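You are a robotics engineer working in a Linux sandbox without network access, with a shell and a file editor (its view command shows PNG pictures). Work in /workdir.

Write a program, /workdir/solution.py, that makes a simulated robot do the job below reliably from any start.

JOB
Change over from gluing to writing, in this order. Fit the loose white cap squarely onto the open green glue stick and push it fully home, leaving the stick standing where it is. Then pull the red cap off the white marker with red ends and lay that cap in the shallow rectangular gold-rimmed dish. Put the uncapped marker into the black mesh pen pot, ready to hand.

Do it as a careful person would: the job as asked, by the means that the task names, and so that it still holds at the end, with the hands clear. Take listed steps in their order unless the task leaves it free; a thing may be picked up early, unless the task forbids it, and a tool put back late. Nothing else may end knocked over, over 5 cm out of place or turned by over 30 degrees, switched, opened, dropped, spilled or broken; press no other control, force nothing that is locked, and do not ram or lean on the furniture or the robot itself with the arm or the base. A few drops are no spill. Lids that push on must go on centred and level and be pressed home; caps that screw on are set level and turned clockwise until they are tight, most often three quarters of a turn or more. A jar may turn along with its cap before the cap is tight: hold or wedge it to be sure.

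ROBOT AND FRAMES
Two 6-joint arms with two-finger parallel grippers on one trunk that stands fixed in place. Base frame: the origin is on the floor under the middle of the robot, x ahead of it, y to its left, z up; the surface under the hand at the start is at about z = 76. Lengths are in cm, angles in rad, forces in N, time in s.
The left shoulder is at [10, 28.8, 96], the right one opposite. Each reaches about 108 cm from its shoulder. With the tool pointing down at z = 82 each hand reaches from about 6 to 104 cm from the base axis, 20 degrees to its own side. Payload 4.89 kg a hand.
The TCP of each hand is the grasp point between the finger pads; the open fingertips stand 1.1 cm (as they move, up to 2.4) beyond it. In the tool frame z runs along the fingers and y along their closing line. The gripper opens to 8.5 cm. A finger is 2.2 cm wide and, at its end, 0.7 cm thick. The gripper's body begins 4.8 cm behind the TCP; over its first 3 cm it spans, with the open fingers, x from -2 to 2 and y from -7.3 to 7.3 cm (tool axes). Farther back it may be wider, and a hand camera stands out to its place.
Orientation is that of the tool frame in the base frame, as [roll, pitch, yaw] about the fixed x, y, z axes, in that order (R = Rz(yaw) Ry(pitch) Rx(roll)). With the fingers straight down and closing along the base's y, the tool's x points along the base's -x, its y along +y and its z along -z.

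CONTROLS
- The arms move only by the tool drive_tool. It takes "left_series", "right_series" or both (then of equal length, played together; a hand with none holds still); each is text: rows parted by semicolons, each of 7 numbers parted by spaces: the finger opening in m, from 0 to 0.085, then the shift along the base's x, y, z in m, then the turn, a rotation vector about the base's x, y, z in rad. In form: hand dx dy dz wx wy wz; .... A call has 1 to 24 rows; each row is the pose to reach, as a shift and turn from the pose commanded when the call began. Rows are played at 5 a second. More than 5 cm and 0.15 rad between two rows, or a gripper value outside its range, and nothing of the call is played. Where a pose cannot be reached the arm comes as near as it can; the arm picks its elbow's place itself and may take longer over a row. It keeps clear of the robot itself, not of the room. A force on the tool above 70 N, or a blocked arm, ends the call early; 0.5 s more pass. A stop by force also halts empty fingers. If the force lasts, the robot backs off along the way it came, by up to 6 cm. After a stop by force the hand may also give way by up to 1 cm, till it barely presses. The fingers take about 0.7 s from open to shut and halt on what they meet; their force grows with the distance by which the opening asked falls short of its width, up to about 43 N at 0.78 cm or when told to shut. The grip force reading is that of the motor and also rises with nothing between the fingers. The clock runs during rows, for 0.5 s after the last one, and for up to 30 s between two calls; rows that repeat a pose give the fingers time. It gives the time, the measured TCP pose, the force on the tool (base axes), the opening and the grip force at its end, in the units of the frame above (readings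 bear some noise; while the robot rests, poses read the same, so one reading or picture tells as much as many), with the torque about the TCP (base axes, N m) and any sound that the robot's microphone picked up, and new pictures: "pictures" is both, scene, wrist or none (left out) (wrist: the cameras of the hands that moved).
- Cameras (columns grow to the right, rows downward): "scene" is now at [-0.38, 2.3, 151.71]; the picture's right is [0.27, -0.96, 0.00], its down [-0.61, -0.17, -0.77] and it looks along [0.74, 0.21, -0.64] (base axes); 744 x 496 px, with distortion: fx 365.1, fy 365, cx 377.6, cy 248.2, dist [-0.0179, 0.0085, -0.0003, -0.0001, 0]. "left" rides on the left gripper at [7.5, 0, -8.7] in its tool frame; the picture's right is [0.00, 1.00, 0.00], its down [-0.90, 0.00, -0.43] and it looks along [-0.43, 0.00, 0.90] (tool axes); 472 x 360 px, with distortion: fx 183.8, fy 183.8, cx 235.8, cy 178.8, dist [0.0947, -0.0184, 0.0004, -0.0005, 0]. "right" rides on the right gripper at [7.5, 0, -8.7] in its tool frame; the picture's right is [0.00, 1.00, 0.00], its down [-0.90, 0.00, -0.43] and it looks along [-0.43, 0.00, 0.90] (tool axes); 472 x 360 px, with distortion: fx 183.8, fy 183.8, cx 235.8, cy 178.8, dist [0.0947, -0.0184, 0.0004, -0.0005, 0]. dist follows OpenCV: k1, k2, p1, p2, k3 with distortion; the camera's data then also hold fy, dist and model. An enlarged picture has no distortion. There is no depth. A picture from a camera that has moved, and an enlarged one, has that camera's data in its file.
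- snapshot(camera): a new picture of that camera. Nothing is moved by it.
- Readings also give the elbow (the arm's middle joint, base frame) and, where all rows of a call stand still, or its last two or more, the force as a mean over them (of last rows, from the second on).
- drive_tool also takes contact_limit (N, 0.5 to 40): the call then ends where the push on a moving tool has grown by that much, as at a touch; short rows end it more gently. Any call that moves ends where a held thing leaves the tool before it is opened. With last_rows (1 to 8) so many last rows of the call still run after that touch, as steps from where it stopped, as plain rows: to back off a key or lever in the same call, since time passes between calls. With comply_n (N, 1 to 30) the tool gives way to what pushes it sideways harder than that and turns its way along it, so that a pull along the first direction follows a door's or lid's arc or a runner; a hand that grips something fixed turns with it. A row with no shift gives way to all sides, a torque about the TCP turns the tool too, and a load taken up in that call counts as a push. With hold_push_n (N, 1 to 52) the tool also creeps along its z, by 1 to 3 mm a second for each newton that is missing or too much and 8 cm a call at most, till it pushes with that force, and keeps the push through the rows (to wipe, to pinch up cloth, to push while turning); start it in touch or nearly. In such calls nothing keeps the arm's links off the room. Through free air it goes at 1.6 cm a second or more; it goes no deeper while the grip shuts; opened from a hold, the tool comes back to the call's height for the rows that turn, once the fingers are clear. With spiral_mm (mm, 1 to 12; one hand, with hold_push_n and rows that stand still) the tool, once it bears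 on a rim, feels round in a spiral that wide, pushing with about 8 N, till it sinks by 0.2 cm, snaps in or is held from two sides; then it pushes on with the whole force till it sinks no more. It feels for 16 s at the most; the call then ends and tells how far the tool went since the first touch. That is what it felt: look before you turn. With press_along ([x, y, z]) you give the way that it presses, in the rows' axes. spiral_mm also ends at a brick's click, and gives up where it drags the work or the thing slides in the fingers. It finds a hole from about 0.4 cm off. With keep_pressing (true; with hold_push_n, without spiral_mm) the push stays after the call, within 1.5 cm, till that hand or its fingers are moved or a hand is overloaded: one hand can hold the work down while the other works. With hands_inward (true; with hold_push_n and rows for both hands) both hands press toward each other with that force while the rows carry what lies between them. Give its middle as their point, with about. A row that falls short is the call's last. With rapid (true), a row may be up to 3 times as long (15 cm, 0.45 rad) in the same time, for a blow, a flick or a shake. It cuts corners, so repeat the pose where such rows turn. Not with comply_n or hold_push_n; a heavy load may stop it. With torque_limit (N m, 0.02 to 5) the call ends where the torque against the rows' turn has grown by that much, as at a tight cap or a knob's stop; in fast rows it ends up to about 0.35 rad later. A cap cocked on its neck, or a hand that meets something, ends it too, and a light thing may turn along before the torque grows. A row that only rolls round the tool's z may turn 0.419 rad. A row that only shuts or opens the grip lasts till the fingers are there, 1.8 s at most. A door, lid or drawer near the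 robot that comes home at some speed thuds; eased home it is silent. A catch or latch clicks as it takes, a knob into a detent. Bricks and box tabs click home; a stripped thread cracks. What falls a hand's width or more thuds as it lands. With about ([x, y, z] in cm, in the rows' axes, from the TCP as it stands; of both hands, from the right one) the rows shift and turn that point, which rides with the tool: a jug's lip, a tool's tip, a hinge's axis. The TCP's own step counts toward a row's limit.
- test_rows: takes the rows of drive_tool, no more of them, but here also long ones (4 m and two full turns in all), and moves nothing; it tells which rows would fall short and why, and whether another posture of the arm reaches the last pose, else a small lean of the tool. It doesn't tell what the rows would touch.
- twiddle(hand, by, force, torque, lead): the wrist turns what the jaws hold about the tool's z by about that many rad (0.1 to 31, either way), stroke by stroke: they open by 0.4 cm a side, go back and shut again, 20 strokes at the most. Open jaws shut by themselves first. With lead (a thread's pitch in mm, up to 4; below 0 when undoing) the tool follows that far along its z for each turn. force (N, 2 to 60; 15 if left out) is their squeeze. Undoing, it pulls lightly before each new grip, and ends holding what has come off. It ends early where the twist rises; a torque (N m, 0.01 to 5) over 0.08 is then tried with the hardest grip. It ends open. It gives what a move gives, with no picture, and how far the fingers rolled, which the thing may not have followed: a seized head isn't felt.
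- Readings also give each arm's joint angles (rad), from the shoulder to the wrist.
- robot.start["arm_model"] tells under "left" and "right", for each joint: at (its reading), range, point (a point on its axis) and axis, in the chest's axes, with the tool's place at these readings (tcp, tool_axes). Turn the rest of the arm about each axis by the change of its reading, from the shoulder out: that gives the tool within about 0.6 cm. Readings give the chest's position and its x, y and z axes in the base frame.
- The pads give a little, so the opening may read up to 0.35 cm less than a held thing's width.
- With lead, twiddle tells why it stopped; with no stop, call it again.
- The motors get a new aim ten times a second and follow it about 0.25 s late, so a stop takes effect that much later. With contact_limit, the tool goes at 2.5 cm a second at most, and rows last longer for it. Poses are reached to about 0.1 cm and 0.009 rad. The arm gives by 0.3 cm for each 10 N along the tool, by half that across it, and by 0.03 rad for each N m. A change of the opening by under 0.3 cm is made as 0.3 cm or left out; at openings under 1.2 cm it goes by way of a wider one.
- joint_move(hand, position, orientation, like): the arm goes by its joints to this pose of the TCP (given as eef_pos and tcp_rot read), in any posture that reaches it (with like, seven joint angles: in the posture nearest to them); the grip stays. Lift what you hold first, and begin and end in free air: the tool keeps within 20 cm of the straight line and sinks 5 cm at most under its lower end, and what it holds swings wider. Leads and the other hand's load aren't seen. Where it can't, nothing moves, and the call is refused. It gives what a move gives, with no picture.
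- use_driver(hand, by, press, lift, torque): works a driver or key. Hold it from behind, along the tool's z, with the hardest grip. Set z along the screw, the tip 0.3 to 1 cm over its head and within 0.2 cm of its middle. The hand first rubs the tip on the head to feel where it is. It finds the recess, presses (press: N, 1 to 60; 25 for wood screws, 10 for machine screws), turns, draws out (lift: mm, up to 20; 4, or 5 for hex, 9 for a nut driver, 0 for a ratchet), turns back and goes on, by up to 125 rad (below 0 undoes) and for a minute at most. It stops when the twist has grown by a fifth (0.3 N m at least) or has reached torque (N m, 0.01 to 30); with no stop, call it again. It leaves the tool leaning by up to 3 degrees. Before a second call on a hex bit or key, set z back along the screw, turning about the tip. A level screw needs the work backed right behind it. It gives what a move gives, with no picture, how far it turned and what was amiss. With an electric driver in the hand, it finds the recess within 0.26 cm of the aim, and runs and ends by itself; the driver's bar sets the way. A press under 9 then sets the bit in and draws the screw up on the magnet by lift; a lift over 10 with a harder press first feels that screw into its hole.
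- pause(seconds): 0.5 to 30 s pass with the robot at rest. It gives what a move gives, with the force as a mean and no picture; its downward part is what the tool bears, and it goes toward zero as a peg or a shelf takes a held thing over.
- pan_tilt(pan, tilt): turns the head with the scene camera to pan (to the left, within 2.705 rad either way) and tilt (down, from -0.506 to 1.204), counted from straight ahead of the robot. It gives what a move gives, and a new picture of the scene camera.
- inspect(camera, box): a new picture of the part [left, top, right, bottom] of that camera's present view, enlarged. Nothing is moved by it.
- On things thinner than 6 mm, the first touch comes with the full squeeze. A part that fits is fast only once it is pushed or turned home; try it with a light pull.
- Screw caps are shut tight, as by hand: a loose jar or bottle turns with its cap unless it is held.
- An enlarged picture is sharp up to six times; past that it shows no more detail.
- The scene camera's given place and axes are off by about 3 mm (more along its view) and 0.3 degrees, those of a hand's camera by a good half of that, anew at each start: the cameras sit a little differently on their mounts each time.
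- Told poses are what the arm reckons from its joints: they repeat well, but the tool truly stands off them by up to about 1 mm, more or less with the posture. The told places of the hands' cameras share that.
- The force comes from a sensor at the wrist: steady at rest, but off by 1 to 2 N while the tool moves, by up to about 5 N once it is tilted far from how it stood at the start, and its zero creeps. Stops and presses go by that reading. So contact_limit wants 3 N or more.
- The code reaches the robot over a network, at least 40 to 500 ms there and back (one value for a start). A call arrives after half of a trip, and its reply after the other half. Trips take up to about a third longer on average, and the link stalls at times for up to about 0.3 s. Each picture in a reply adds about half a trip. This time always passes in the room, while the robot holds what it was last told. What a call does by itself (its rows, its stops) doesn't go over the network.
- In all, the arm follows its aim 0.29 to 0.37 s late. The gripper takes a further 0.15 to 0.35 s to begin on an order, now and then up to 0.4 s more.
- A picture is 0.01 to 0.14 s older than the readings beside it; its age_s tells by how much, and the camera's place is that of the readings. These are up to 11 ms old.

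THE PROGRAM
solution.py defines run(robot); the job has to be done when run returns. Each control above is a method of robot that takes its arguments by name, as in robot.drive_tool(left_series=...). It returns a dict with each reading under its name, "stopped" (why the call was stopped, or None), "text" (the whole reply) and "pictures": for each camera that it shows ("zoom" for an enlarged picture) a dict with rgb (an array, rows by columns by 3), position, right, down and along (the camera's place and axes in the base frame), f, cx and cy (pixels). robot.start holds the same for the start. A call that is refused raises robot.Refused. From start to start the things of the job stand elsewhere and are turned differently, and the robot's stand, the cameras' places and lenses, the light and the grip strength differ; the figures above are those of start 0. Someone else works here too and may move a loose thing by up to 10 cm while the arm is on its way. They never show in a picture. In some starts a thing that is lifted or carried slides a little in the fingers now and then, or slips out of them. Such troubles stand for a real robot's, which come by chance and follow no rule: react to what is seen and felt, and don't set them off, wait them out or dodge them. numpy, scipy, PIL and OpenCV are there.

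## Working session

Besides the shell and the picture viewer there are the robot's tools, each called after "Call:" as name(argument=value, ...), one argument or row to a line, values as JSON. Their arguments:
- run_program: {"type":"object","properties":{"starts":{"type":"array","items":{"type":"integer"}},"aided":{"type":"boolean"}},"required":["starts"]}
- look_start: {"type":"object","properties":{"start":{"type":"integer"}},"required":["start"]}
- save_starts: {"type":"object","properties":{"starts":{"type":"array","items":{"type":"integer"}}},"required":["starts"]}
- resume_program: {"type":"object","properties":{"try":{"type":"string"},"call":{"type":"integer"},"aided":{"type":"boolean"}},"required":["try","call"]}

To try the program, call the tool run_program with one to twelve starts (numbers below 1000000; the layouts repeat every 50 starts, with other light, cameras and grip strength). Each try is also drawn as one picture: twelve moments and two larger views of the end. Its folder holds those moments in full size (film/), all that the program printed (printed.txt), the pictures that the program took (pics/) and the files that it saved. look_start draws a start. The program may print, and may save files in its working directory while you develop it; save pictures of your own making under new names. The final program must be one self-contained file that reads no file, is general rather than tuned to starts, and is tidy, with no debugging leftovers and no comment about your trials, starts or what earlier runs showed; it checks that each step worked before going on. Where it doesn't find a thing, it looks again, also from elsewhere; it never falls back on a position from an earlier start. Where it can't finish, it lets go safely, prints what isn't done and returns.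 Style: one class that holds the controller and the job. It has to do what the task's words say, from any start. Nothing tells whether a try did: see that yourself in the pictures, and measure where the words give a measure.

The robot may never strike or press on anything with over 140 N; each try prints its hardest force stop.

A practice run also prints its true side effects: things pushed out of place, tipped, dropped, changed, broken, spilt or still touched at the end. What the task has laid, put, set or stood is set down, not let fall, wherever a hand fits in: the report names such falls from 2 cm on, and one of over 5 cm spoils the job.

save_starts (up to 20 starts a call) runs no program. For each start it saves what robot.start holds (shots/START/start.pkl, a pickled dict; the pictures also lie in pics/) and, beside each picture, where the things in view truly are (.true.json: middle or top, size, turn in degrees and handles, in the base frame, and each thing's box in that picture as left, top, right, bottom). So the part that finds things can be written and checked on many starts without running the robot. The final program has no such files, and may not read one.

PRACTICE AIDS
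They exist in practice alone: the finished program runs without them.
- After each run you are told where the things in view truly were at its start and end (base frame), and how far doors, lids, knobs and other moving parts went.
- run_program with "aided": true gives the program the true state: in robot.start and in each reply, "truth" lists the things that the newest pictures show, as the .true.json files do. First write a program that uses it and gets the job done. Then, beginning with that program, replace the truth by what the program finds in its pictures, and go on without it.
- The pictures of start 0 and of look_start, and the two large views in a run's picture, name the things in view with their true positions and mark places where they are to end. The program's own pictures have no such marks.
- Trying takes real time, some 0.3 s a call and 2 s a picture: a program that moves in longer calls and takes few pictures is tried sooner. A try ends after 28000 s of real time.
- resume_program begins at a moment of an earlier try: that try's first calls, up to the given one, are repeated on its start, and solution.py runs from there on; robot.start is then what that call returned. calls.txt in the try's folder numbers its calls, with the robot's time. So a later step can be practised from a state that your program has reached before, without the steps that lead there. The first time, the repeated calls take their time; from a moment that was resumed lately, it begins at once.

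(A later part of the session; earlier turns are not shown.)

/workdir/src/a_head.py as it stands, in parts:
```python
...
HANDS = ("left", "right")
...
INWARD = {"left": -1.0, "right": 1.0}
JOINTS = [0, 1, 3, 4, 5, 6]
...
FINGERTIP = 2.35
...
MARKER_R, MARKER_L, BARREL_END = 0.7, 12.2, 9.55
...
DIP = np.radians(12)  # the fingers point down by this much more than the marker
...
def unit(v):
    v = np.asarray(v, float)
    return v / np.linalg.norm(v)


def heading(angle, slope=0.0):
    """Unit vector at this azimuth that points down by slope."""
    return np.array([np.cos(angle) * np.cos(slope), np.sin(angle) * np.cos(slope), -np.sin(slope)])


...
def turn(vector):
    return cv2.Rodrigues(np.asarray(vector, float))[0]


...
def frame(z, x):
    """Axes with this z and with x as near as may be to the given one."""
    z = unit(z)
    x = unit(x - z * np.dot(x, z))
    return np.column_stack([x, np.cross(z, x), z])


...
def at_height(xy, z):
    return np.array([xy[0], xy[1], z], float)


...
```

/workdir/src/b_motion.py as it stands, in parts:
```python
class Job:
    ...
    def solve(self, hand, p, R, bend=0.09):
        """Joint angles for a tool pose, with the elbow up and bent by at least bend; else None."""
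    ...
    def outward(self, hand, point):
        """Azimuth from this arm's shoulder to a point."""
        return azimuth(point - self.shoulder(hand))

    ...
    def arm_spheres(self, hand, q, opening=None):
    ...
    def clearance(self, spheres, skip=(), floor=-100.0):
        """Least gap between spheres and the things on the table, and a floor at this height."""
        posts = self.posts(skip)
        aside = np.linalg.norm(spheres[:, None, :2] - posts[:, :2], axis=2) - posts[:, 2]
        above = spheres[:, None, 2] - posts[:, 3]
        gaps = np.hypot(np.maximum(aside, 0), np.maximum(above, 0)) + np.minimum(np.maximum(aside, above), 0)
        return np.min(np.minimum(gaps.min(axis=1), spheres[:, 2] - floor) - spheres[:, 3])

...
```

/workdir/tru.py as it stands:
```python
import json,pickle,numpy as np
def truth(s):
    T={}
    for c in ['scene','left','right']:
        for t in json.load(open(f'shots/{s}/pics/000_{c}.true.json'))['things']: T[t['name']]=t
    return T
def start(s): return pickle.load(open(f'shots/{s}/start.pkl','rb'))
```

```bash
cd /workdir && for r in 013_start0 015_start12 016_start17 019_start17 020_start17 021_start17; do echo "=== $r"; cat runs/$r/printed.txt | cut -c1-170 | tail -22; done; for r in 019_start17 020_start17; do echo "--- $r"; sed -n '/def second/,/^CFG/p' runs/$r/solution.py; done
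```

```text
=== 013_start0
set 0.9 [74.4, 8.5, 104.1] droop 0  | open [74.3, 8.5, 104.0] droop 4  |   swing right [0.13 0.97 1.22 3.22 1.35 2.71] err 0.00
near [105.8, -7.2, 87.4] droop 6  |   stopped: stopped in row 8 (right hand): the arm was blocked (forearm on something outside); the commanded pose is now the measured o
there [112.9, -3.9, 82.1] droop 6  |  right p [102.3   -8.35  88.68] z [ 0.81  0.33 -0.48] q [0.16 1.24 0.82 3.11 1.37 2.72] F [-0.2, -0.5, -1.4] w 1.39 42.7 fkerr [ 0.05
  stopped: stopped in row 9 (right hand): the arm was blocked (forearm on something outside); the commanded pose is now the measured one
roll 0 [113.4, -3.7, 82.2] droop 5  |   stopped: stopped in row 8 (right hand): the arm was blocked (forearm on something outside); the commanded pose is now the measured
roll 1 [113.5, -3.5, 82.2] droop 6  |   stopped: stopped in row 10 (right hand): the arm was blocked (forearm on something outside); the commanded pose is now the measure
roll 2 [113.6, -3.8, 82.0] droop 5  |   stopped: stopped in row 10 (right hand): the arm was blocked (forearm on something outside); the commanded pose is now the measure
roll 3 [113.6, -3.6, 82.1] droop 7  | roll 4 [113.2, -4.3, 78.9] droop 7  | roll 5 [113.2, -4.0, 79.3] droop 9  | roll 6 [113.2, -4.3, 79.2] droop 8  | roll 7 [113.1, -4.
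=== 015_start12
free 0.3 [-0.02 -0.   -0.01] [ 0.   -0.    0.01  0.    0.   -0.  ] None
free 0.2 [ 0.05  0.01 -0.03] [ 0.    0.01 -0.01 -0.01  0.   -0.  ] None
free 0.14 [-0.06  0.   -0.  ] [ 0.   -0.01  0.02  0.01  0.    0.01] None
free 0.09 [ 0.02  0.01 -0.03] [ 0.    0.01 -0.01 -0.01  0.    0.  ] None
free 0.05 [-0.03 -0.01  0.07] [-0.   -0.01  0.03  0.01 -0.   -0.01] None
fore 0.2 z1 91.50 model gap cmd 2.51 now 2.48 [0.01 0.06 0.04] [ 0.  0. -0.  0.  0. -0.] None
fore 0.2 z1 90.30 model gap cmd 1.40 now 1.57 [-0.02  0.09  0.15] [ 0.   -0.   -0.01 -0.01  0.    0.01] None
  k 4 pot [ 76.3 -32.1  80.9]
fore 0.5 z1 91.50 model gap cmd 2.59 now 2.66 [ 0.06  0.03 -0.  ] [-0.    0.   -0.   -0.01 -0.01  0.  ] None
fore 0.5 z1 90.30 model gap cmd 1.45 now 1.57 [0.05 0.01 0.36] [ 0.   -0.   -0.    0.01  0.01  0.  ] None
  k 4 pot [ 76.3 -31.9  80.9]
fore 0.8 z1 92.40 model gap cmd 2.50 now 2.55 [ 0.07 -0.01  0.05] [-0.    0.   -0.   -0.01 -0.   -0.  ] None
fore 0.8 z1 91.80 model gap cmd 1.90 now 1.92 [0.02 0.01 0.32] [-0.   -0.    0.    0.01 -0.   -0.  ] None
  k 2 pot [ 76.3 -31.8  80.9]
w1 1.0 z1 92.40 model gap cmd 2.50 now 2.51 [ 0.06 -0.07  0.02] [-0. -0.  0.  0. -0. -0.] None
w1 1.0 z1 91.50 model gap cmd 1.60 now 1.72 [0.01 0.06 0.25] [-0.   -0.    0.    0.   -0.01  0.  ] None
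  k 3 pot [ 76.5 -31.9  80.9]
w2 0.95 z1 95.00 model gap cmd 2.58 now 2.51 [-0.05  0.01 -0.04] [ 0.   -0.    0.01  0.01 -0.   -0.  ] None
w2 0.95 z1 90.50 model gap cmd -1.92 now -1.69 [ 0.05 -0.01  0.37] [ 0. -0. -0.  0. -0. -0.] None
  k 15 pot [ 76.7 -31.8  80.9]
=== 016_start17
Traceback (most recent call last):
KeyError: 'run'
=== 019_start17
start nib (-2.1 5.3 83.0) cap ('(1.7 1.7 78.2)', 120, -180.0)
beside nib (0.8 -0.7 78.8) cap ('(1.7 1.7 78.2)', 120, -180.0)
sweep nib (0.8 0.3 78.6) cap ('(1.6 1.9 78.2)', 119, -179.0)
sweep nib (0.7 1.4 78.7) cap ('(1.6 2.4 78.2)', 119, -177.0)
sweep nib (0.8 2.0 78.7) cap ('(1.7 2.8 78.2)', 120, 180.0)
sweep nib (0.8 2.8 78.7) cap ('(1.6 3.4 78.3)', 122, 148.0)
sweep nib (0.7 3.7 78.7) cap ('(1.6 4.1 78.4)', 124, 132.0)
sweep nib (0.8 4.5 78.7) cap ('(1.6 4.8 78.4)', 125, 120.0)
sweep nib (0.7 5.3 78.8) cap ('(1.7 5.5 78.4)', 122, 111.0)
end nib (-1.0 6.5 82.9) cap ('(1.8 5.9 78.4)', 121, 111.0)
=== 020_start17
depth 1.6653135667592807
there nib (1.6 2.2 79.8) cap ('(1.7 2.1 79.0)', 119, -161.0)
roll nib (1.6 2.3 79.7) cap ('(1.7 2.2 78.7)', 123, -164.0)
roll nib (1.6 2.2 79.7) cap ('(1.9 2.3 78.5)', 132, 161.0)
roll nib (1.6 2.1 79.7) cap ('(1.9 2.2 78.4)', 130, 165.0)
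fwd  nib (1.9 2.5 79.6) cap ('(2.2 2.5 78.4)', 128, 163.0)
back nib (1.6 2.2 79.7) cap ('(2.0 2.3 78.4)', 126, 167.0)
fwd  nib (2.0 2.2 79.5) cap ('(2.3 2.4 78.3)', 125, 168.0)
back nib (1.6 2.1 79.6) cap ('(2.0 2.3 78.3)', 124, 167.0)
fwd  nib (1.9 2.4 79.3) cap ('(2.1 2.4 78.3)', 122, 167.0)
back nib (1.6 2.1 79.5) cap ('(1.9 2.2 78.3)', 123, 170.0)
fwd  nib (1.9 2.4 79.2) cap ('(2.1 2.4 78.3)', 122, 179.0)
back nib (1.6 2.1 79.4) cap ('(1.9 2.2 78.3)', 121, -178.0)
fwd  nib (1.9 2.3 79.2) cap ('(2.0 2.3 78.3)', 122, 179.0)
back nib (1.5 2.3 79.3) cap ('(1.7 2.2 78.3)', 122, 174.0)
fwd  nib (1.9 2.2 79.1) cap ('(2.0 2.2 78.2)', 120, 177.0)
back nib (1.5 2.2 79.3) cap ('(1.7 2.2 78.3)', 122, 176.0)
out nib (-0.4 1.5 79.2) cap ('(1.8 1.9 78.2)', 118, -147.0)
end nib (-2.3 5.2 83.0) cap ('(1.8 1.9 78.2)', 118, -147.0)
=== 021_start17
start nib (1.6 2.0 79.7) cap ('(1.9 2.2 78.4)', 130, 165.0)
go nib (1.9 2.4 79.3) cap ('(2.2 2.5 78.3)', 121, 169.0)
go nib (1.4 2.1 79.2) cap ('(2.1 2.4 78.1)', 116, 175.0)
go nib (0.8 2.1 79.2) cap ('(2.1 2.4 78.1)', 116, 175.0)
go nib (0.9 1.9 79.8) cap ('(2.1 2.5 78.2)', 117, 173.0)
go nib (1.4 2.1 79.8) cap ('(2.7 2.5 77.4)', 90, -119.0)
go nib (2.0 2.3 79.7) cap ('(2.7 2.5 77.4)', 90, -119.0)
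go nib (2.0 2.4 79.2) cap ('(2.7 2.5 77.4)', 90, -119.0)
go nib (1.9 2.3 78.8) cap ('(2.7 2.5 77.4)', 90, -119.0)
go nib (1.2 2.0 78.8) cap ('(2.7 2.5 77.4)', 90, -119.0)
go nib (0.5 1.8 79.1) cap ('(2.7 2.5 77.4)', 90, -119.0)
end nib (-2.2 5.2 83.0) cap ('(2.7 2.5 77.4)', 90, -119.0)
--- 019_start17
    def second(self, B):
        pitch = np.radians(27)
        def at(aside, depth, h):
            b, r = self.bearing(B, aside); return self.key(B, b, h, pitch, 0.15, r + depth)
        self.st(B, 'start')
        self.keys(B, [at(-0.8, 0.8, 82), at(-0.8, 0.8, 78.7)], 1); self.st(B, 'beside')
        for a in (0.2, 1.0, 1.8, 2.6, 3.4, 4.2, 5.0):
            self.keys(B, [at(a, 0.8, 78.7)]); self.st(B, 'sweep')
            if a in (1.8, 3.4): self.zoomat(B, np.array([self.front + 2, self.wall + 3 * INWARD[B], 77.5]), 5)
        self.keys(B, [at(7, -1, 83)], 1); self.st(B, 'end')
        self.zoomat(B, np.array([self.front + 2, self.wall + 4 * INWARD[B], 77.5]), 6)
CFG = ((125.8, 0.7), (63.6, 3.0), (67.8, -5.5), 'left')
--- 020_start17
    def second(self, B):
        pitch = np.radians(27); H = 79.7
        b, r = self.bearing(B, 1.7)
        lim = self.longest(B, b, H, pitch, 0.85)
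        print('depth', lim - r)
        q0, q1 = (self.key(B, b, H, pitch, ro, lim) for ro in (0.15, 0.85))
        self.keys(B, [q0], 1.0); self.st(B, 'there')
        for i in range(8):
            self.keys(B, [q1, q0], 4); self.st(B, 'roll')
            if self.tv('red marker cap')[2] < 78.5 and self.T()['red marker cap']['tilt'] > 125: break
        for h in (79.6, 79.5, 79.4, 79.3, 79.2, 79.2):
            far = self.longest(B, b, h, pitch, 0.15)
            self.keys(B, [self.key(B, b, h, pitch, 0.15)]); self.st(B, 'fwd ')
            self.keys(B, [self.key(B, b, h, pitch, 0.15, far - 0.5)]); self.st(B, 'back')
        self.keys(B, [self.key(B, b, 79.2, pitch, 0.15, far - 2.5)]); self.st(B, 'out')
        self.keys(B, [self.key(B, self.bearing(B, 6)[0], 83, pitch, 0.15, r - 1)], 1); self.st(B, 'end')
        self.zoomat(B, np.array([self.front + 2, self.wall + 4 * INWARD[B], 77.5]), 6)
CFG = ((125.8, 0.7), (63.6, 3.0), (67.8, -5.5), 'left')
```

View /workdir/runs/021_start17/pics/054_zoom.png

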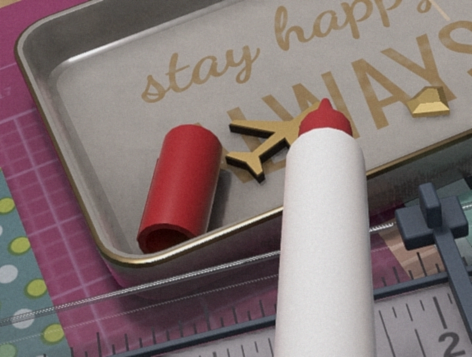

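```bash
cd /workdir && for r in 008_start0 009_start0 010_start0 011_start0 012_start0 014_start1 014_start12 017_start17 018_start17; do echo "=== $r"; cat runs/$r/printed.txt | cut -c1-230 | head -24; done
```

```text
=== 008_start0
set 0.9 gap 0.97 off 0.11 tilt 89 89 
open gap 0.89 off 0.11 tilt 89 93 
deg 10 gap 0.92 off 0.13 tilt 99 105 
deg 15 gap 0.93 off 0.12 tilt 104 110 
deg 20 gap 0.96 off 0.18 tilt 109 115 
deg 25 gap 0.87 off 0.14 tilt 114 120 
deg 30 gap 0.98 off 0.09 tilt 119 125 
deg 35 gap 1.01 off 0.21 tilt 125 130 
deg 40 gap 0.97 off 0.13 tilt 129 134 
deg 45 gap 1.00 off 0.13 tilt 134 140 
deg 50 gap 1.00 off 0.14 tilt 139 145 
deg 55 gap 0.95 off 0.16 tilt 144 150 
deg 60 gap 1.07 off 0.23 tilt 149 155 
level gap 0.97 off 0.20 tilt 89 96 
set 1.2 gap 1.16 off 0.18 tilt 89 97 
open gap 1.17 off 0.47 tilt 90 108 
deg 10 gap 1.20 off 0.50 tilt 99 118 
deg 15 gap 1.16 off 0.56 tilt 104 123 
deg 20 gap 1.15 off 0.55 tilt 109 128 
deg 25 gap 14.10 off 16.05 tilt 115 90 ['heard: thud']
=== 009_start0
set 0.7 gap 0.89 off 0.09 tilt 89 89 q6 3.03 
open gap 0.75 off 0.12 tilt 89 91 q6 3.03 
tilted gap 0.77 off 0.11 tilt 107 109 q6 2.71 
roll 0 gap 0.69 off 0.07 tilt 107 109 q6 1.71 
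roll 1 gap 0.74 off 0.12 tilt 107 109 q6 2.71 
roll 2 gap 0.73 off 0.13 tilt 107 109 q6 1.71 
roll 3 gap 0.69 off 0.08 tilt 107 109 q6 2.71 
roll 4 gap 0.77 off 0.09 tilt 107 109 q6 1.71 
roll 5 gap 0.77 off 0.08 tilt 107 109 q6 2.70 
roll 6 gap 0.78 off 0.14 tilt 107 109 q6 1.71 
roll 7 gap 0.77 off 0.11 tilt 107 109 q6 2.72 
roll 8 gap 0.73 off 0.13 tilt 108 110 q6 1.71 
roll 9 gap 0.77 off 0.14 tilt 107 109 q6 2.71 
roll 10 gap 0.80 off 0.12 tilt 108 110 q6 1.71 
roll 11 gap 0.80 off 0.15 tilt 107 109 q6 2.71 
roll 12 gap 0.80 off 0.14 tilt 107 109 q6 1.71 
roll 13 gap 0.69 off 0.10 tilt 107 109 q6 2.72 
=== 010_start0
set 0.9 gap 1.02 droop 0  | open gap 0.89 droop 5  | tilted gap 0.97 droop 6  | roll 0 gap 0.99 droop 4  | roll 1 gap 0.94 droop 6  | roll 2 gap 1.02 droop 6  | roll 3 gap 0.94 droop 7  | roll 4 gap 0.97 droop 7  | roll 5 gap 1.08
glue stick [52.3, 33.2, 80.1] [2.5, 2.5, 8.3] -137.0 [76.0, 84.3]
red marker [58.7, -24.4, 107.8] [1.4, 1.4, 12.2] -70.0 [105.1, 110.5]
gold-rimmed dish [115.8, 0.7, 77.1] [15.8, 11.2, 1.8] -90.0 [76.2, 78.0]
pen pot [73.7, -23.0, 80.9] [8.0, 8.0, 9.8] 25.0 [76.0, 85.8]
width stop [107.3, 1.4, 78.0] None None None
paper trimmer [91.8, 6.3, 77.4] [22.0, 36.3, 2.3] -102.0 [76.2, 78.6]
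swing-out ruler [95.0, 16.4, 77.2] None None None
open glitter star [102.5, 18.1, 76.5] [2.7, 2.6, 0.2] -50.0 [76.4, 76.6]
trimmer rail [89.3, 0.8, 77.8] None None None
black offcut [95.6, -3.1, 76.6] None None None
camper card [104.6, -3.3, 76.6] None None None
card with little trees [105.4, -2.8, 76.5] None None None
gold aeroplane [114.1, 2.8, 76.8] [3.2, 3.0, 0.3] -68.0 [76.6, 76.9]
gold diamond charm [113.1, -1.2, 76.8] [1.3, 1.2, 0.3] -65.0 [76.6, 76.9]
pink craft mat [97.0, 23.1, 76.1] [69.5, 57.1, 0.2] -90.0 [76.0, 76.2]
dotted scrapbook page [102.5, 25.4, 76.3] None None None
  swing left [0.2  1.1  0.84 2.74 1.5  0.34] err 0.00
glue stick [52.3, 33.2, 80.1] [2.5, 2.5, 8.3] -137.0 [76.0, 84.3]
red marker [58.7, -24.4, 107.8] [1.4, 1.4, 12.2] -70.0 [105.1, 110.5]
gold-rimmed dish [115.8, 0.7, 77.1] [15.8, 11.2, 1.8] -90.0 [76.2, 78.0]
pen pot [73.7, -23.0, 80.9] [8.0, 8.0, 9.8] 25.0 [76.0, 85.8]
width stop [107.3, 1.4, 78.0] None None None
paper trimmer [91.8, 6.3, 77.4] [22.0, 36.3, 2.3] -102.0 [76.2, 78.6]
=== 011_start0
   truth {'glue stick': ([52.3, 33.2, 80.1], -137.0, 0), 'glue stick cap': ([62.0, 27.0, 77.3], -90.0, 0)}
  swing left [0.03 0.36 1.85 2.21 1.57 0.03] err 0.00
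down left p [61.99 27.   78.97] z [ 0.  0. -1.] q [0.03 0.52 1.92 2.44 1.57 0.03] F [0.9, -0.4, 0.3] w 5.05 0.1 fkerr [-0.08  0.04 -0.06] t 6.2
grip left p [61.96 27.   78.87] z [ 0.  0. -1.] q [0.03 0.52 1.92 2.44 1.57 0.03] F [0.9, -0.3, -0.1] w 2.64 20.8 fkerr [ 0.02  0.04 -0.03] t 8.2
   truth {'glue stick': ([52.3, 33.2, 80.1], -137.0, 0), 'glue stick cap': ([62.0, 27.0, 87.0], -90.0, 0)}
   truth {'glue stick': ([52.3, 33.2, 80.1], -137.0, 0), 'glue stick cap': ([52.3, 33.2, 86.5], -90.0, 0)}
over left p [52.32 33.24 88.06] z [ 0.  0. -1.] q [-0.1   0.13  2.16  2.29  1.57 -0.1 ] F [1.2, -0.1, -1.0] w 2.64 20.3 fkerr [ 0.   -0.01  0.03] t 13.0
  swing right [ 0.47  0.6   1.75  2.81  0.84 -3.05] err 30.42
Traceback (most recent call last):
  File "solution.py", line 109, in run
    c.swing('right',[st[0]+2,st[1]-18,92],frame([0,1,-.9],[0,1,1]),[0.6,0.5,1.8,2.6,0.9,-1.0]); c.show('r','right')
    ~~~~~~~^^^^^^^^^^^^^^^^^^^^^^^^^^^^^^^^^^^^^^^^^^^^^^^^^^^^^^^^^^^^^^^^^^^^^^^^^^^^^^^^^^^
  File "solution.py", line 75, in swing
    return s.play({h:s.arc(h,q)+[(np.array(p,float),R)]},**k)
           ~~~~~~^^^^^^^^^^^^^^^^^^^^^^^^^^^^^^^^^^^^^^^^^^^^
  File "solution.py", line 55, in play
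    r=s.call('drive_tool',**{h+'_series':';'.join(v) for h,v in rows.items()},pictures=pictures if i>=n else 'none',**k)
  File "solution.py", line 38, in call
    r=getattr(s.robot,name)(**k)
=== 012_start0
  swing right [0.48 0.63 1.86 3.07 0.76 0.74] err 0.00
r right p [50.33 16.19 90.99] z [ 0.    0.82 -0.57] q [0.48 0.63 1.86 3.08 0.76 0.74] F [0.4, -0.9, 0.4] w 8.53 0.0 fkerr [ 0.01  0.02 -0.03] t 27.0
z 86.4 86.41 [1.0, 0.1, 0.4] [52.3, 33.2, 84.9] 0 [52.3, 33.2, 80.1] 0 
z 86.2 86.2 [0.5, -0.4, -0.2] [52.3, 33.2, 84.7] 0 [52.3, 33.2, 80.1] 0 
z 86.0 86.0 [0.6, -0.9, 0.2] [52.3, 33.2, 84.5] 1 [52.3, 33.2, 80.1] 0 
z 85.8 85.81 [0.4, -0.5, 0.1] [52.4, 33.2, 84.3] 0 [52.3, 33.2, 80.2] 0 
z 85.6 85.62 [0.3, -0.2, 0.8] [52.4, 33.2, 84.1] 0 [52.3, 33.2, 80.2] 0 
z 85.4 85.6 [-0.1, -0.4, 4.8] [52.4, 33.2, 84.1] 0 [52.3, 33.2, 80.1] 0 
z 85.2 85.47 [-0.1, -0.2, 11.7] [52.4, 33.2, 84.0] 0 [52.4, 33.2, 80.1] 0 ['heard: snap']
z 85.0 85.16 [-0.2, -1.5, 16.8] [52.4, 33.2, 84.0] 0 [52.4, 33.2, 80.1] 0 
z 84.8 84.85 [0.4, -0.5, 17.4] [52.4, 33.2, 84.0] 0 [52.4, 33.2, 80.1] 0 
z 84.6 84.6 [0.8, 0.2, 16.0] [52.3, 33.2, 84.0] 0 [52.3, 33.2, 80.1] 0 
z 84.4 84.51 [0.7, -1.6, 19.2] [52.4, 33.2, 84.0] 0 [52.4, 33.2, 80.1] 0 
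z 84.2 84.09 [1.4, -1.3, 16.6] [52.3, 33.2, 84.0] 0 [52.3, 33.2, 80.1] 0 
z 84.0 84.06 [1.2, 0.5, 18.7] [52.3, 33.2, 84.0] 0 [52.3, 33.2, 80.1] 0 
z 83.8 83.74 [0.3, 0.2, 17.1] [52.4, 33.2, 84.0] 0 [52.4, 33.2, 80.1] 0 
z 83.6 83.67 [1.1, -0.5, 19.1] [52.3, 33.2, 84.0] 0 [52.3, 33.2, 80.1] 0 
z 83.4 83.3 [0.0, 0.2, 16.3] [52.4, 33.2, 84.0] 0 [52.4, 33.2, 80.1] 0 
z 83.2 83.26 [0.4, -1.0, 18.0] [52.3, 33.2, 84.0] 0 [52.3, 33.2, 80.1] 0 
z 83.0 82.92 [0.7, -0.2, 16.1] [52.3, 33.2, 84.0] 0 [52.3, 33.2, 80.1] 0 
=== 014_start1
right depth 1.05 room 3.4 [ 0.86  0.28 -0.44]
left depth 1.35 room 5.1 [ 0.85 -0.26 -0.46]
    3 grip 10.823830759903586 6.5 0.0
    7 hover [70.1  9.1 76.8]
   11 w 1.4 30.7 [-0.42 -0.03  1.75]
Traceback (most recent call last):
  File "solution.py", line 441, in run
    Job(robot).run()
    ~~~~~~~~~~~~~~^^
  File "solution.py", line 396, in run
    self.travel(A, *self.holding_pose(th, wh, tail, way)); self.call('snapshot', camera='scene')
    ~~~~~~~~~~~^^^^^^^^^^^^^^^^^^^^^^^^^^^^^^^^^^^^^^^^^^
  File "solution.py", line 281, in travel
    self.play({hand: path[:-1] + [(p, R)]})
    ~~~~~~~~~^^^^^^^^^^^^^^^^^^^^^^^^^^^^^^
  File "solution.py", line 211, in play
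    raise Trouble(reply["stopped"])
<run_path>.Trouble: stopped in row 11 (right hand): the held thing left the tool; the commanded pose is now the measured one
=== 014_start12
right depth 1.80 room 1.2 [ 0.8   0.22 -0.55]
    3 grip 13.504013961937146 6.5 0.0
    7 hover [70.1  4.1 76.8]
   11 w 1.41 19.4 [-0.48  0.06  1.69]
   16 offered [-0.51  0.04  1.74] 90 [ 0.05 -0.08  0.  ]
   26 tail 1.41 [1.47 0.05 7.57]
   31 cap 1.84 [1.46 0.03 7.58] cap [69.9, 2.1, 103.9] tilt 90 droop 0
   33 pop 0.9552151185208491 heard: pop
   37 gap 2 1.0755137034495768
   46 loose [1.48 0.05 7.56] cap [70.7, 2.9, 103.6] tilt 100 droop 10
   51 near [1.54 0.05 7.57] cap [118.1, -10.8, 83.3] tilt 123 droop 11
   53 there [ 0.11 -0.03  0.58] [0.11 1.52 0.24 2.75 1.44 2.9 ] cap [122.2, -9.8, 79.9] tilt 123 droop 12
   61 rolled 2 cap [122.3, -9.5, 78.5] tilt 141 droop 29
   66 end cap [121.8, -9.9, 78.2] tilt 121 droop 9 rim x 120.2
=== 017_start17
    6 hover [70.1  9.1 76.8]
   10 w 1.4 27.8 [-0.44  0.01  1.68]
   31 tail 1.4 [1.32 0.04 7.78]
   36 cap 1.83 [1.32 0.1  7.79] cap [70.0, -2.2, 103.8] tilt 91 droop 0
   38 pop 0.8566437101346196 heard: pop
   39 gap 1 1.0394394050890803
   53 near [ 1.27 -0.01  7.74] cap [119.3, 7.0, 82.7] tilt 119 droop 12 model [1.44 0.   7.73]
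depth 1.5524180881776886 [np.float64(2.0162852756776886), np.float64(1.8698009006776886)]
there nib (1.5 2.5 79.6) cap ('(1.6 2.4 78.8)', 120, -161.0)
roll nib (1.5 2.5 79.6) cap ('(1.6 2.5 78.7)', 122, -163.0)
roll nib (1.5 2.4 79.7) cap ('(1.8 2.6 78.4)', 130, 165.0)
sweep nib (1.7 3.2 79.6) cap ('(2.1 3.2 78.4)', 126, 161.0)
sweep nib (1.5 3.9 79.2) cap ('(1.8 3.6 78.3)', 120, 153.0)
sweep nib (1.2 4.5 78.8) cap ('(2.0 3.9 78.3)', 114, 135.0)
sweep nib (1.0 5.2 78.7) cap ('(2.0 4.6 78.6)', 102, 113.0)
sweep nib (0.7 5.8 78.5) cap ('(2.1 5.3 78.7)', 100, 103.0)
sweep nib (0.5 6.5 78.5) cap ('(1.8 6.1 78.8)', 98, 103.0)
end nib (-2.3 6.2 83.0) cap ('(1.9 6.1 78.4)', 111, 108.0)
=== 018_start17
depth 1.3897276292592835
there nib (1.4 2.1 79.9) cap ('(1.4 2.0 79.1)', 119, -161.0)
roll nib (1.4 2.0 80.0) cap ('(1.4 2.0 79.1)', 122, -164.0)
roll nib (1.3 2.2 79.8) cap ('(1.6 2.3 78.5)', 133, 163.0)
lift nib (1.5 2.2 80.1) cap ('(1.8 2.4 78.6)', 140, 163.0)
lift nib (1.9 2.3 80.3) cap ('(2.1 2.4 78.6)', 147, 163.0)
lift nib (2.1 2.4 80.5) cap ('(2.3 2.6 78.6)', 151, 162.0)
lift nib (2.3 2.3 80.7) cap ('(2.5 2.4 78.6)', 153, 166.0)
lift nib (2.2 2.4 81.0) cap ('(2.4 2.4 78.6)', 152, 165.0)
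lift nib (2.2 2.4 81.5) cap ('(1.7 1.7 78.2)', 120, -180.0)
end nib (-2.1 5.3 83.0) cap ('(1.7 1.7 78.2)', 120, -180.0)
```

```bash
cd /workdir && cat > t15.py <<'EOF'
import sys,itertools
from ov import *
from tru import *
class Fake:
    def __init__(s,st): s.start=st
def mk(s):
    j=Job.__new__(Job); st=start(s); j.last=st; j.opening={h:0 for h in HANDS}; j.things={}; j.held={}
    model = st["arm_model"]["right"]; points = np.array(model["point"])[JOINTS]; across = unit(model["axis"][1])
    j.limits = np.array(model["range"])[JOINTS]; j.root = points[0] + np.round(st["chest position"])
    j.upper = np.linalg.norm(np.cross(points[2] - points[1], across)); j.fore = np.linalg.norm(np.cross(points[3] - points[2], across))
    j.fore_offset = (points[3] - points[0]) @ across; j.offset = (points[4] - points[0]) @ across
    j.knuckle = abs((points[5] - points[4]) @ unit(model["axis"][5])); j.tool = (model["tcp"] - points[4]) @ unit(model["tool_axes"][2])
    T=truth(s)
    j.things['capped stick']=(at_height(T['glue stick']['centre'],76),np.eye(3)); j.things['pot']=(at_height(T['pen pot']['centre'],76),np.eye(3))
    j.things['dish']=(at_height(T['gold-rimmed dish']['centre'],78),np.eye(3))
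    j.things['marker']=(at_height(T['red marker']['centre'],76.75)-6.1*Y,frame(Y,Z))
    return j
def angles(j,hand,nib,entry,pitch,depth,height,roll):
    bearing=j.outward(hand,entry)
    z = heading(bearing + 0.06 * roll * INWARD[hand], pitch); R = turn(-INWARD[hand] * roll * z) @ frame(z, Z)
    for reach in np.arange(depth, -8, -0.05):
        q = j.solve(hand, at_height(entry + reach * heading(bearing), height) - R @ nib, R, 0.06)
        if q is not None: return q, reach
    return None,-9
if __name__=='__main__':
  for s in range(40):
    j=mk(s); out=[]
    for hand in HANDS:
        entry=j.things['dish'][0]-5.6*X-INWARD[hand]*(7.9-1.8)*Y
        nib=np.array([0.3,0,FINGERTIP])+(MARKER_L-0.6)*np.array([np.sin(DIP-0.026),0,np.cos(DIP-0.026)])
        best=None
        for pitch in np.radians(np.arange(25,46,1.0)):
            q,d=angles(j,hand,nib,entry,pitch,4.5,79.45,0.85)
            if q is None: continue
            qs=[q,angles(j,hand,nib,entry,pitch,d,79.45,0.15)[0],angles(j,hand,nib,entry,pitch,min(4.5,d+0.5),78.9,0.15)[0],angles(j,hand,nib,entry,pitch,d-2,78.9,0.15)[0]]
            if any(q is None for q in qs): continue
            sp=np.vstack([j.arm_spheres(hand,q,1.4) for q in qs]); room=j.clearance(sp,['marker','dish'],78.6)
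            if room>0.7:
                far=angles(j,hand,nib,entry,pitch,12,79.45,0.85)[1], angles(j,hand,nib,entry,pitch,12,79.1,0.15)[1]
                best='%s p%2.0f d %4.1f/%4.1f room %.1f'%(hand[0],np.degrees(pitch),*far,room); break
        out.append(best)
    print(s,j.things['dish'][0][:2],*out,sep=' | ')
EOF
python3 t15.py
```

```text
0 | [115.8   0.7] | l p28 d 11.0/11.4 room 1.2 | r p37 d  9.4/ 9.9 room 1.1
1 | [125.8   0.7] | l p28 d  1.5/ 1.9 room 1.2 | r p28 d  1.1/ 1.5 room 0.8
2 | [120.8   5.7] | l p28 d  7.7/ 8.1 room 1.2 | r p32 d  3.8/ 4.3 room 0.8
3 | [115.8   0.7] | l p28 d 11.0/11.4 room 1.2 | r p28 d 10.6/11.0 room 1.2
4 | [120.8   5.7] | l p28 d  7.7/ 8.1 room 1.2 | r p34 d  3.5/ 4.0 room 0.8
5 | [118.9   4. ] | l p28 d  9.1/ 9.5 room 1.2 | r p28 d  6.5/ 6.9 room 1.2
6 | [125.8  -4.3] | l p28 d -0.0/ 0.3 room 1.2 | r p28 d  2.5/ 2.9 room 1.2
7 | [120.8   5.7] | l p28 d  7.7/ 8.1 room 1.2 | r p37 d  2.9/ 3.5 room 1.1
8 | [125.5  -5.4] | l p28 d -0.1/ 0.3 room 1.2 | r p36 d  2.1/ 2.6 room 1.2
9 | [120.8   5.7] | l p30 d  7.6/ 8.0 room 0.9 | r p28 d  4.2/ 4.6 room 1.2
10 | [125.8   0.7] | l p28 d  1.5/ 1.9 room 1.2 | r p38 d -0.4/ 0.2 room 0.8
11 | [130.4  -4.9] | l p31 d -4.8/-4.4 room 0.8 | r p37 d -3.0/-2.4 room 1.1
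12 | [125.8  -4.3] | l p35 d -0.9/-0.4 room 0.7 | r p37 d  1.3/ 1.9 room 0.8
13 | [125.8  -4.3] | l p34 d -0.7/-0.2 room 0.8 | r p37 d  1.3/ 1.9 room 1.2
14 | [125.8   5.7] | l p28 d  2.9/ 3.3 room 1.2 | r p37 d -1.8/-1.2 room 1.1
15 | [120.8   0.7] | l p28 d  6.3/ 6.7 room 1.2 | r p29 d  5.8/ 6.2 room 0.7
16 | [120.8   0.7] | l p28 d  6.3/ 6.7 room 1.2 | r p32 d  5.5/ 6.0 room 0.9
17 | [125.8   0.7] | l p28 d  1.5/ 1.9 room 1.2 | r p28 d  1.1/ 1.5 room 1.2
18 | [120.8   0.7] | l p28 d  6.3/ 6.7 room 1.2 | r p28 d  5.9/ 6.3 room 1.2
19 | [125.8   0.7] | l p28 d  1.5/ 1.9 room 1.2 | r p34 d  0.4/ 0.9 room 1.1
20 | [125.8  -4.3] | l p28 d -0.0/ 0.3 room 1.2 | r p35 d  1.7/ 2.2 room 0.7
21 | [125.8   5.7] | l p28 d  2.9/ 3.3 room 1.2 | r p28 d -0.5/-0.1 room 1.2
22 | [125.8   0.7] | l p32 d  1.1/ 1.6 room 1.0 | r p28 d  1.1/ 1.5 room 1.2
23 | [120.8  -4.3] | l p32 d  4.3/ 4.8 room 1.2 | r p28 d  7.4/ 7.7 room 1.2
24 | [115.8   0.7] | l p28 d 11.0/11.4 room 1.2 | r p28 d 10.6/11.0 room 1.2
25 | [120.8  -4.3] | l p28 d  4.7/ 5.0 room 1.2 | r p33 d  6.8/ 7.3 room 1.0
26 | [130.2   1.9] | l p28 d -2.4/-2.0 room 1.2 | r p31 d -3.7/-3.3 room 1.1
27 | [120.8   0.7] | l p28 d  6.3/ 6.7 room 1.2 | r p33 d  5.3/ 5.8 room 0.8
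28 | [125.8  -4.3] | l p28 d -0.1/ 0.3 room 1.2 | r p38 d  1.1/ 1.7 room 1.2
29 | [120.8   0.7] | l p28 d  6.3/ 6.7 room 1.2 | r p35 d  5.0/ 5.5 room 1.0
30 | [125.8   0.7] | l p28 d  1.5/ 1.9 room 1.2 | r p37 d -0.1/ 0.4 room 1.1
31 | [120.8   5.7] | l p30 d  7.6/ 8.0 room 1.1 | r p35 d  3.3/ 3.9 room 0.9
32 | [120.8   5.7] | l p28 d  7.7/ 8.1 room 1.2 | r p28 d  4.2/ 4.6 room 1.2
33 | [125.8  -4.3] | l p28 d -0.0/ 0.4 room 1.2 | r p36 d  1.5/ 2.1 room 0.9
34 | [125.8   0.7] | l p28 d  1.5/ 1.9 room 1.2 | r p34 d  0.4/ 0.9 room 1.1
35 | [115.8   0.7] | l p28 d 11.0/11.4 room 1.2 | r p28 d 10.6/11.0 room 1.2
36 | [120.8   0.7] | l p28 d  6.3/ 6.7 room 1.2 | r p37 d  4.6/ 5.2 room 0.8
37 | [125.8  -4.3] | l p28 d -0.0/ 0.4 room 1.2 | r p28 d  2.5/ 2.9 room 1.2
38 | [120.8  -4.3] | l p28 d  4.7/ 5.1 room 1.2 | r p28 d  7.3/ 7.7 room 1.2
39 | [125.8   0.7] | l p28 d  1.5/ 1.9 room 1.2 | r p28 d  1.1/ 1.5 room 1.2
```

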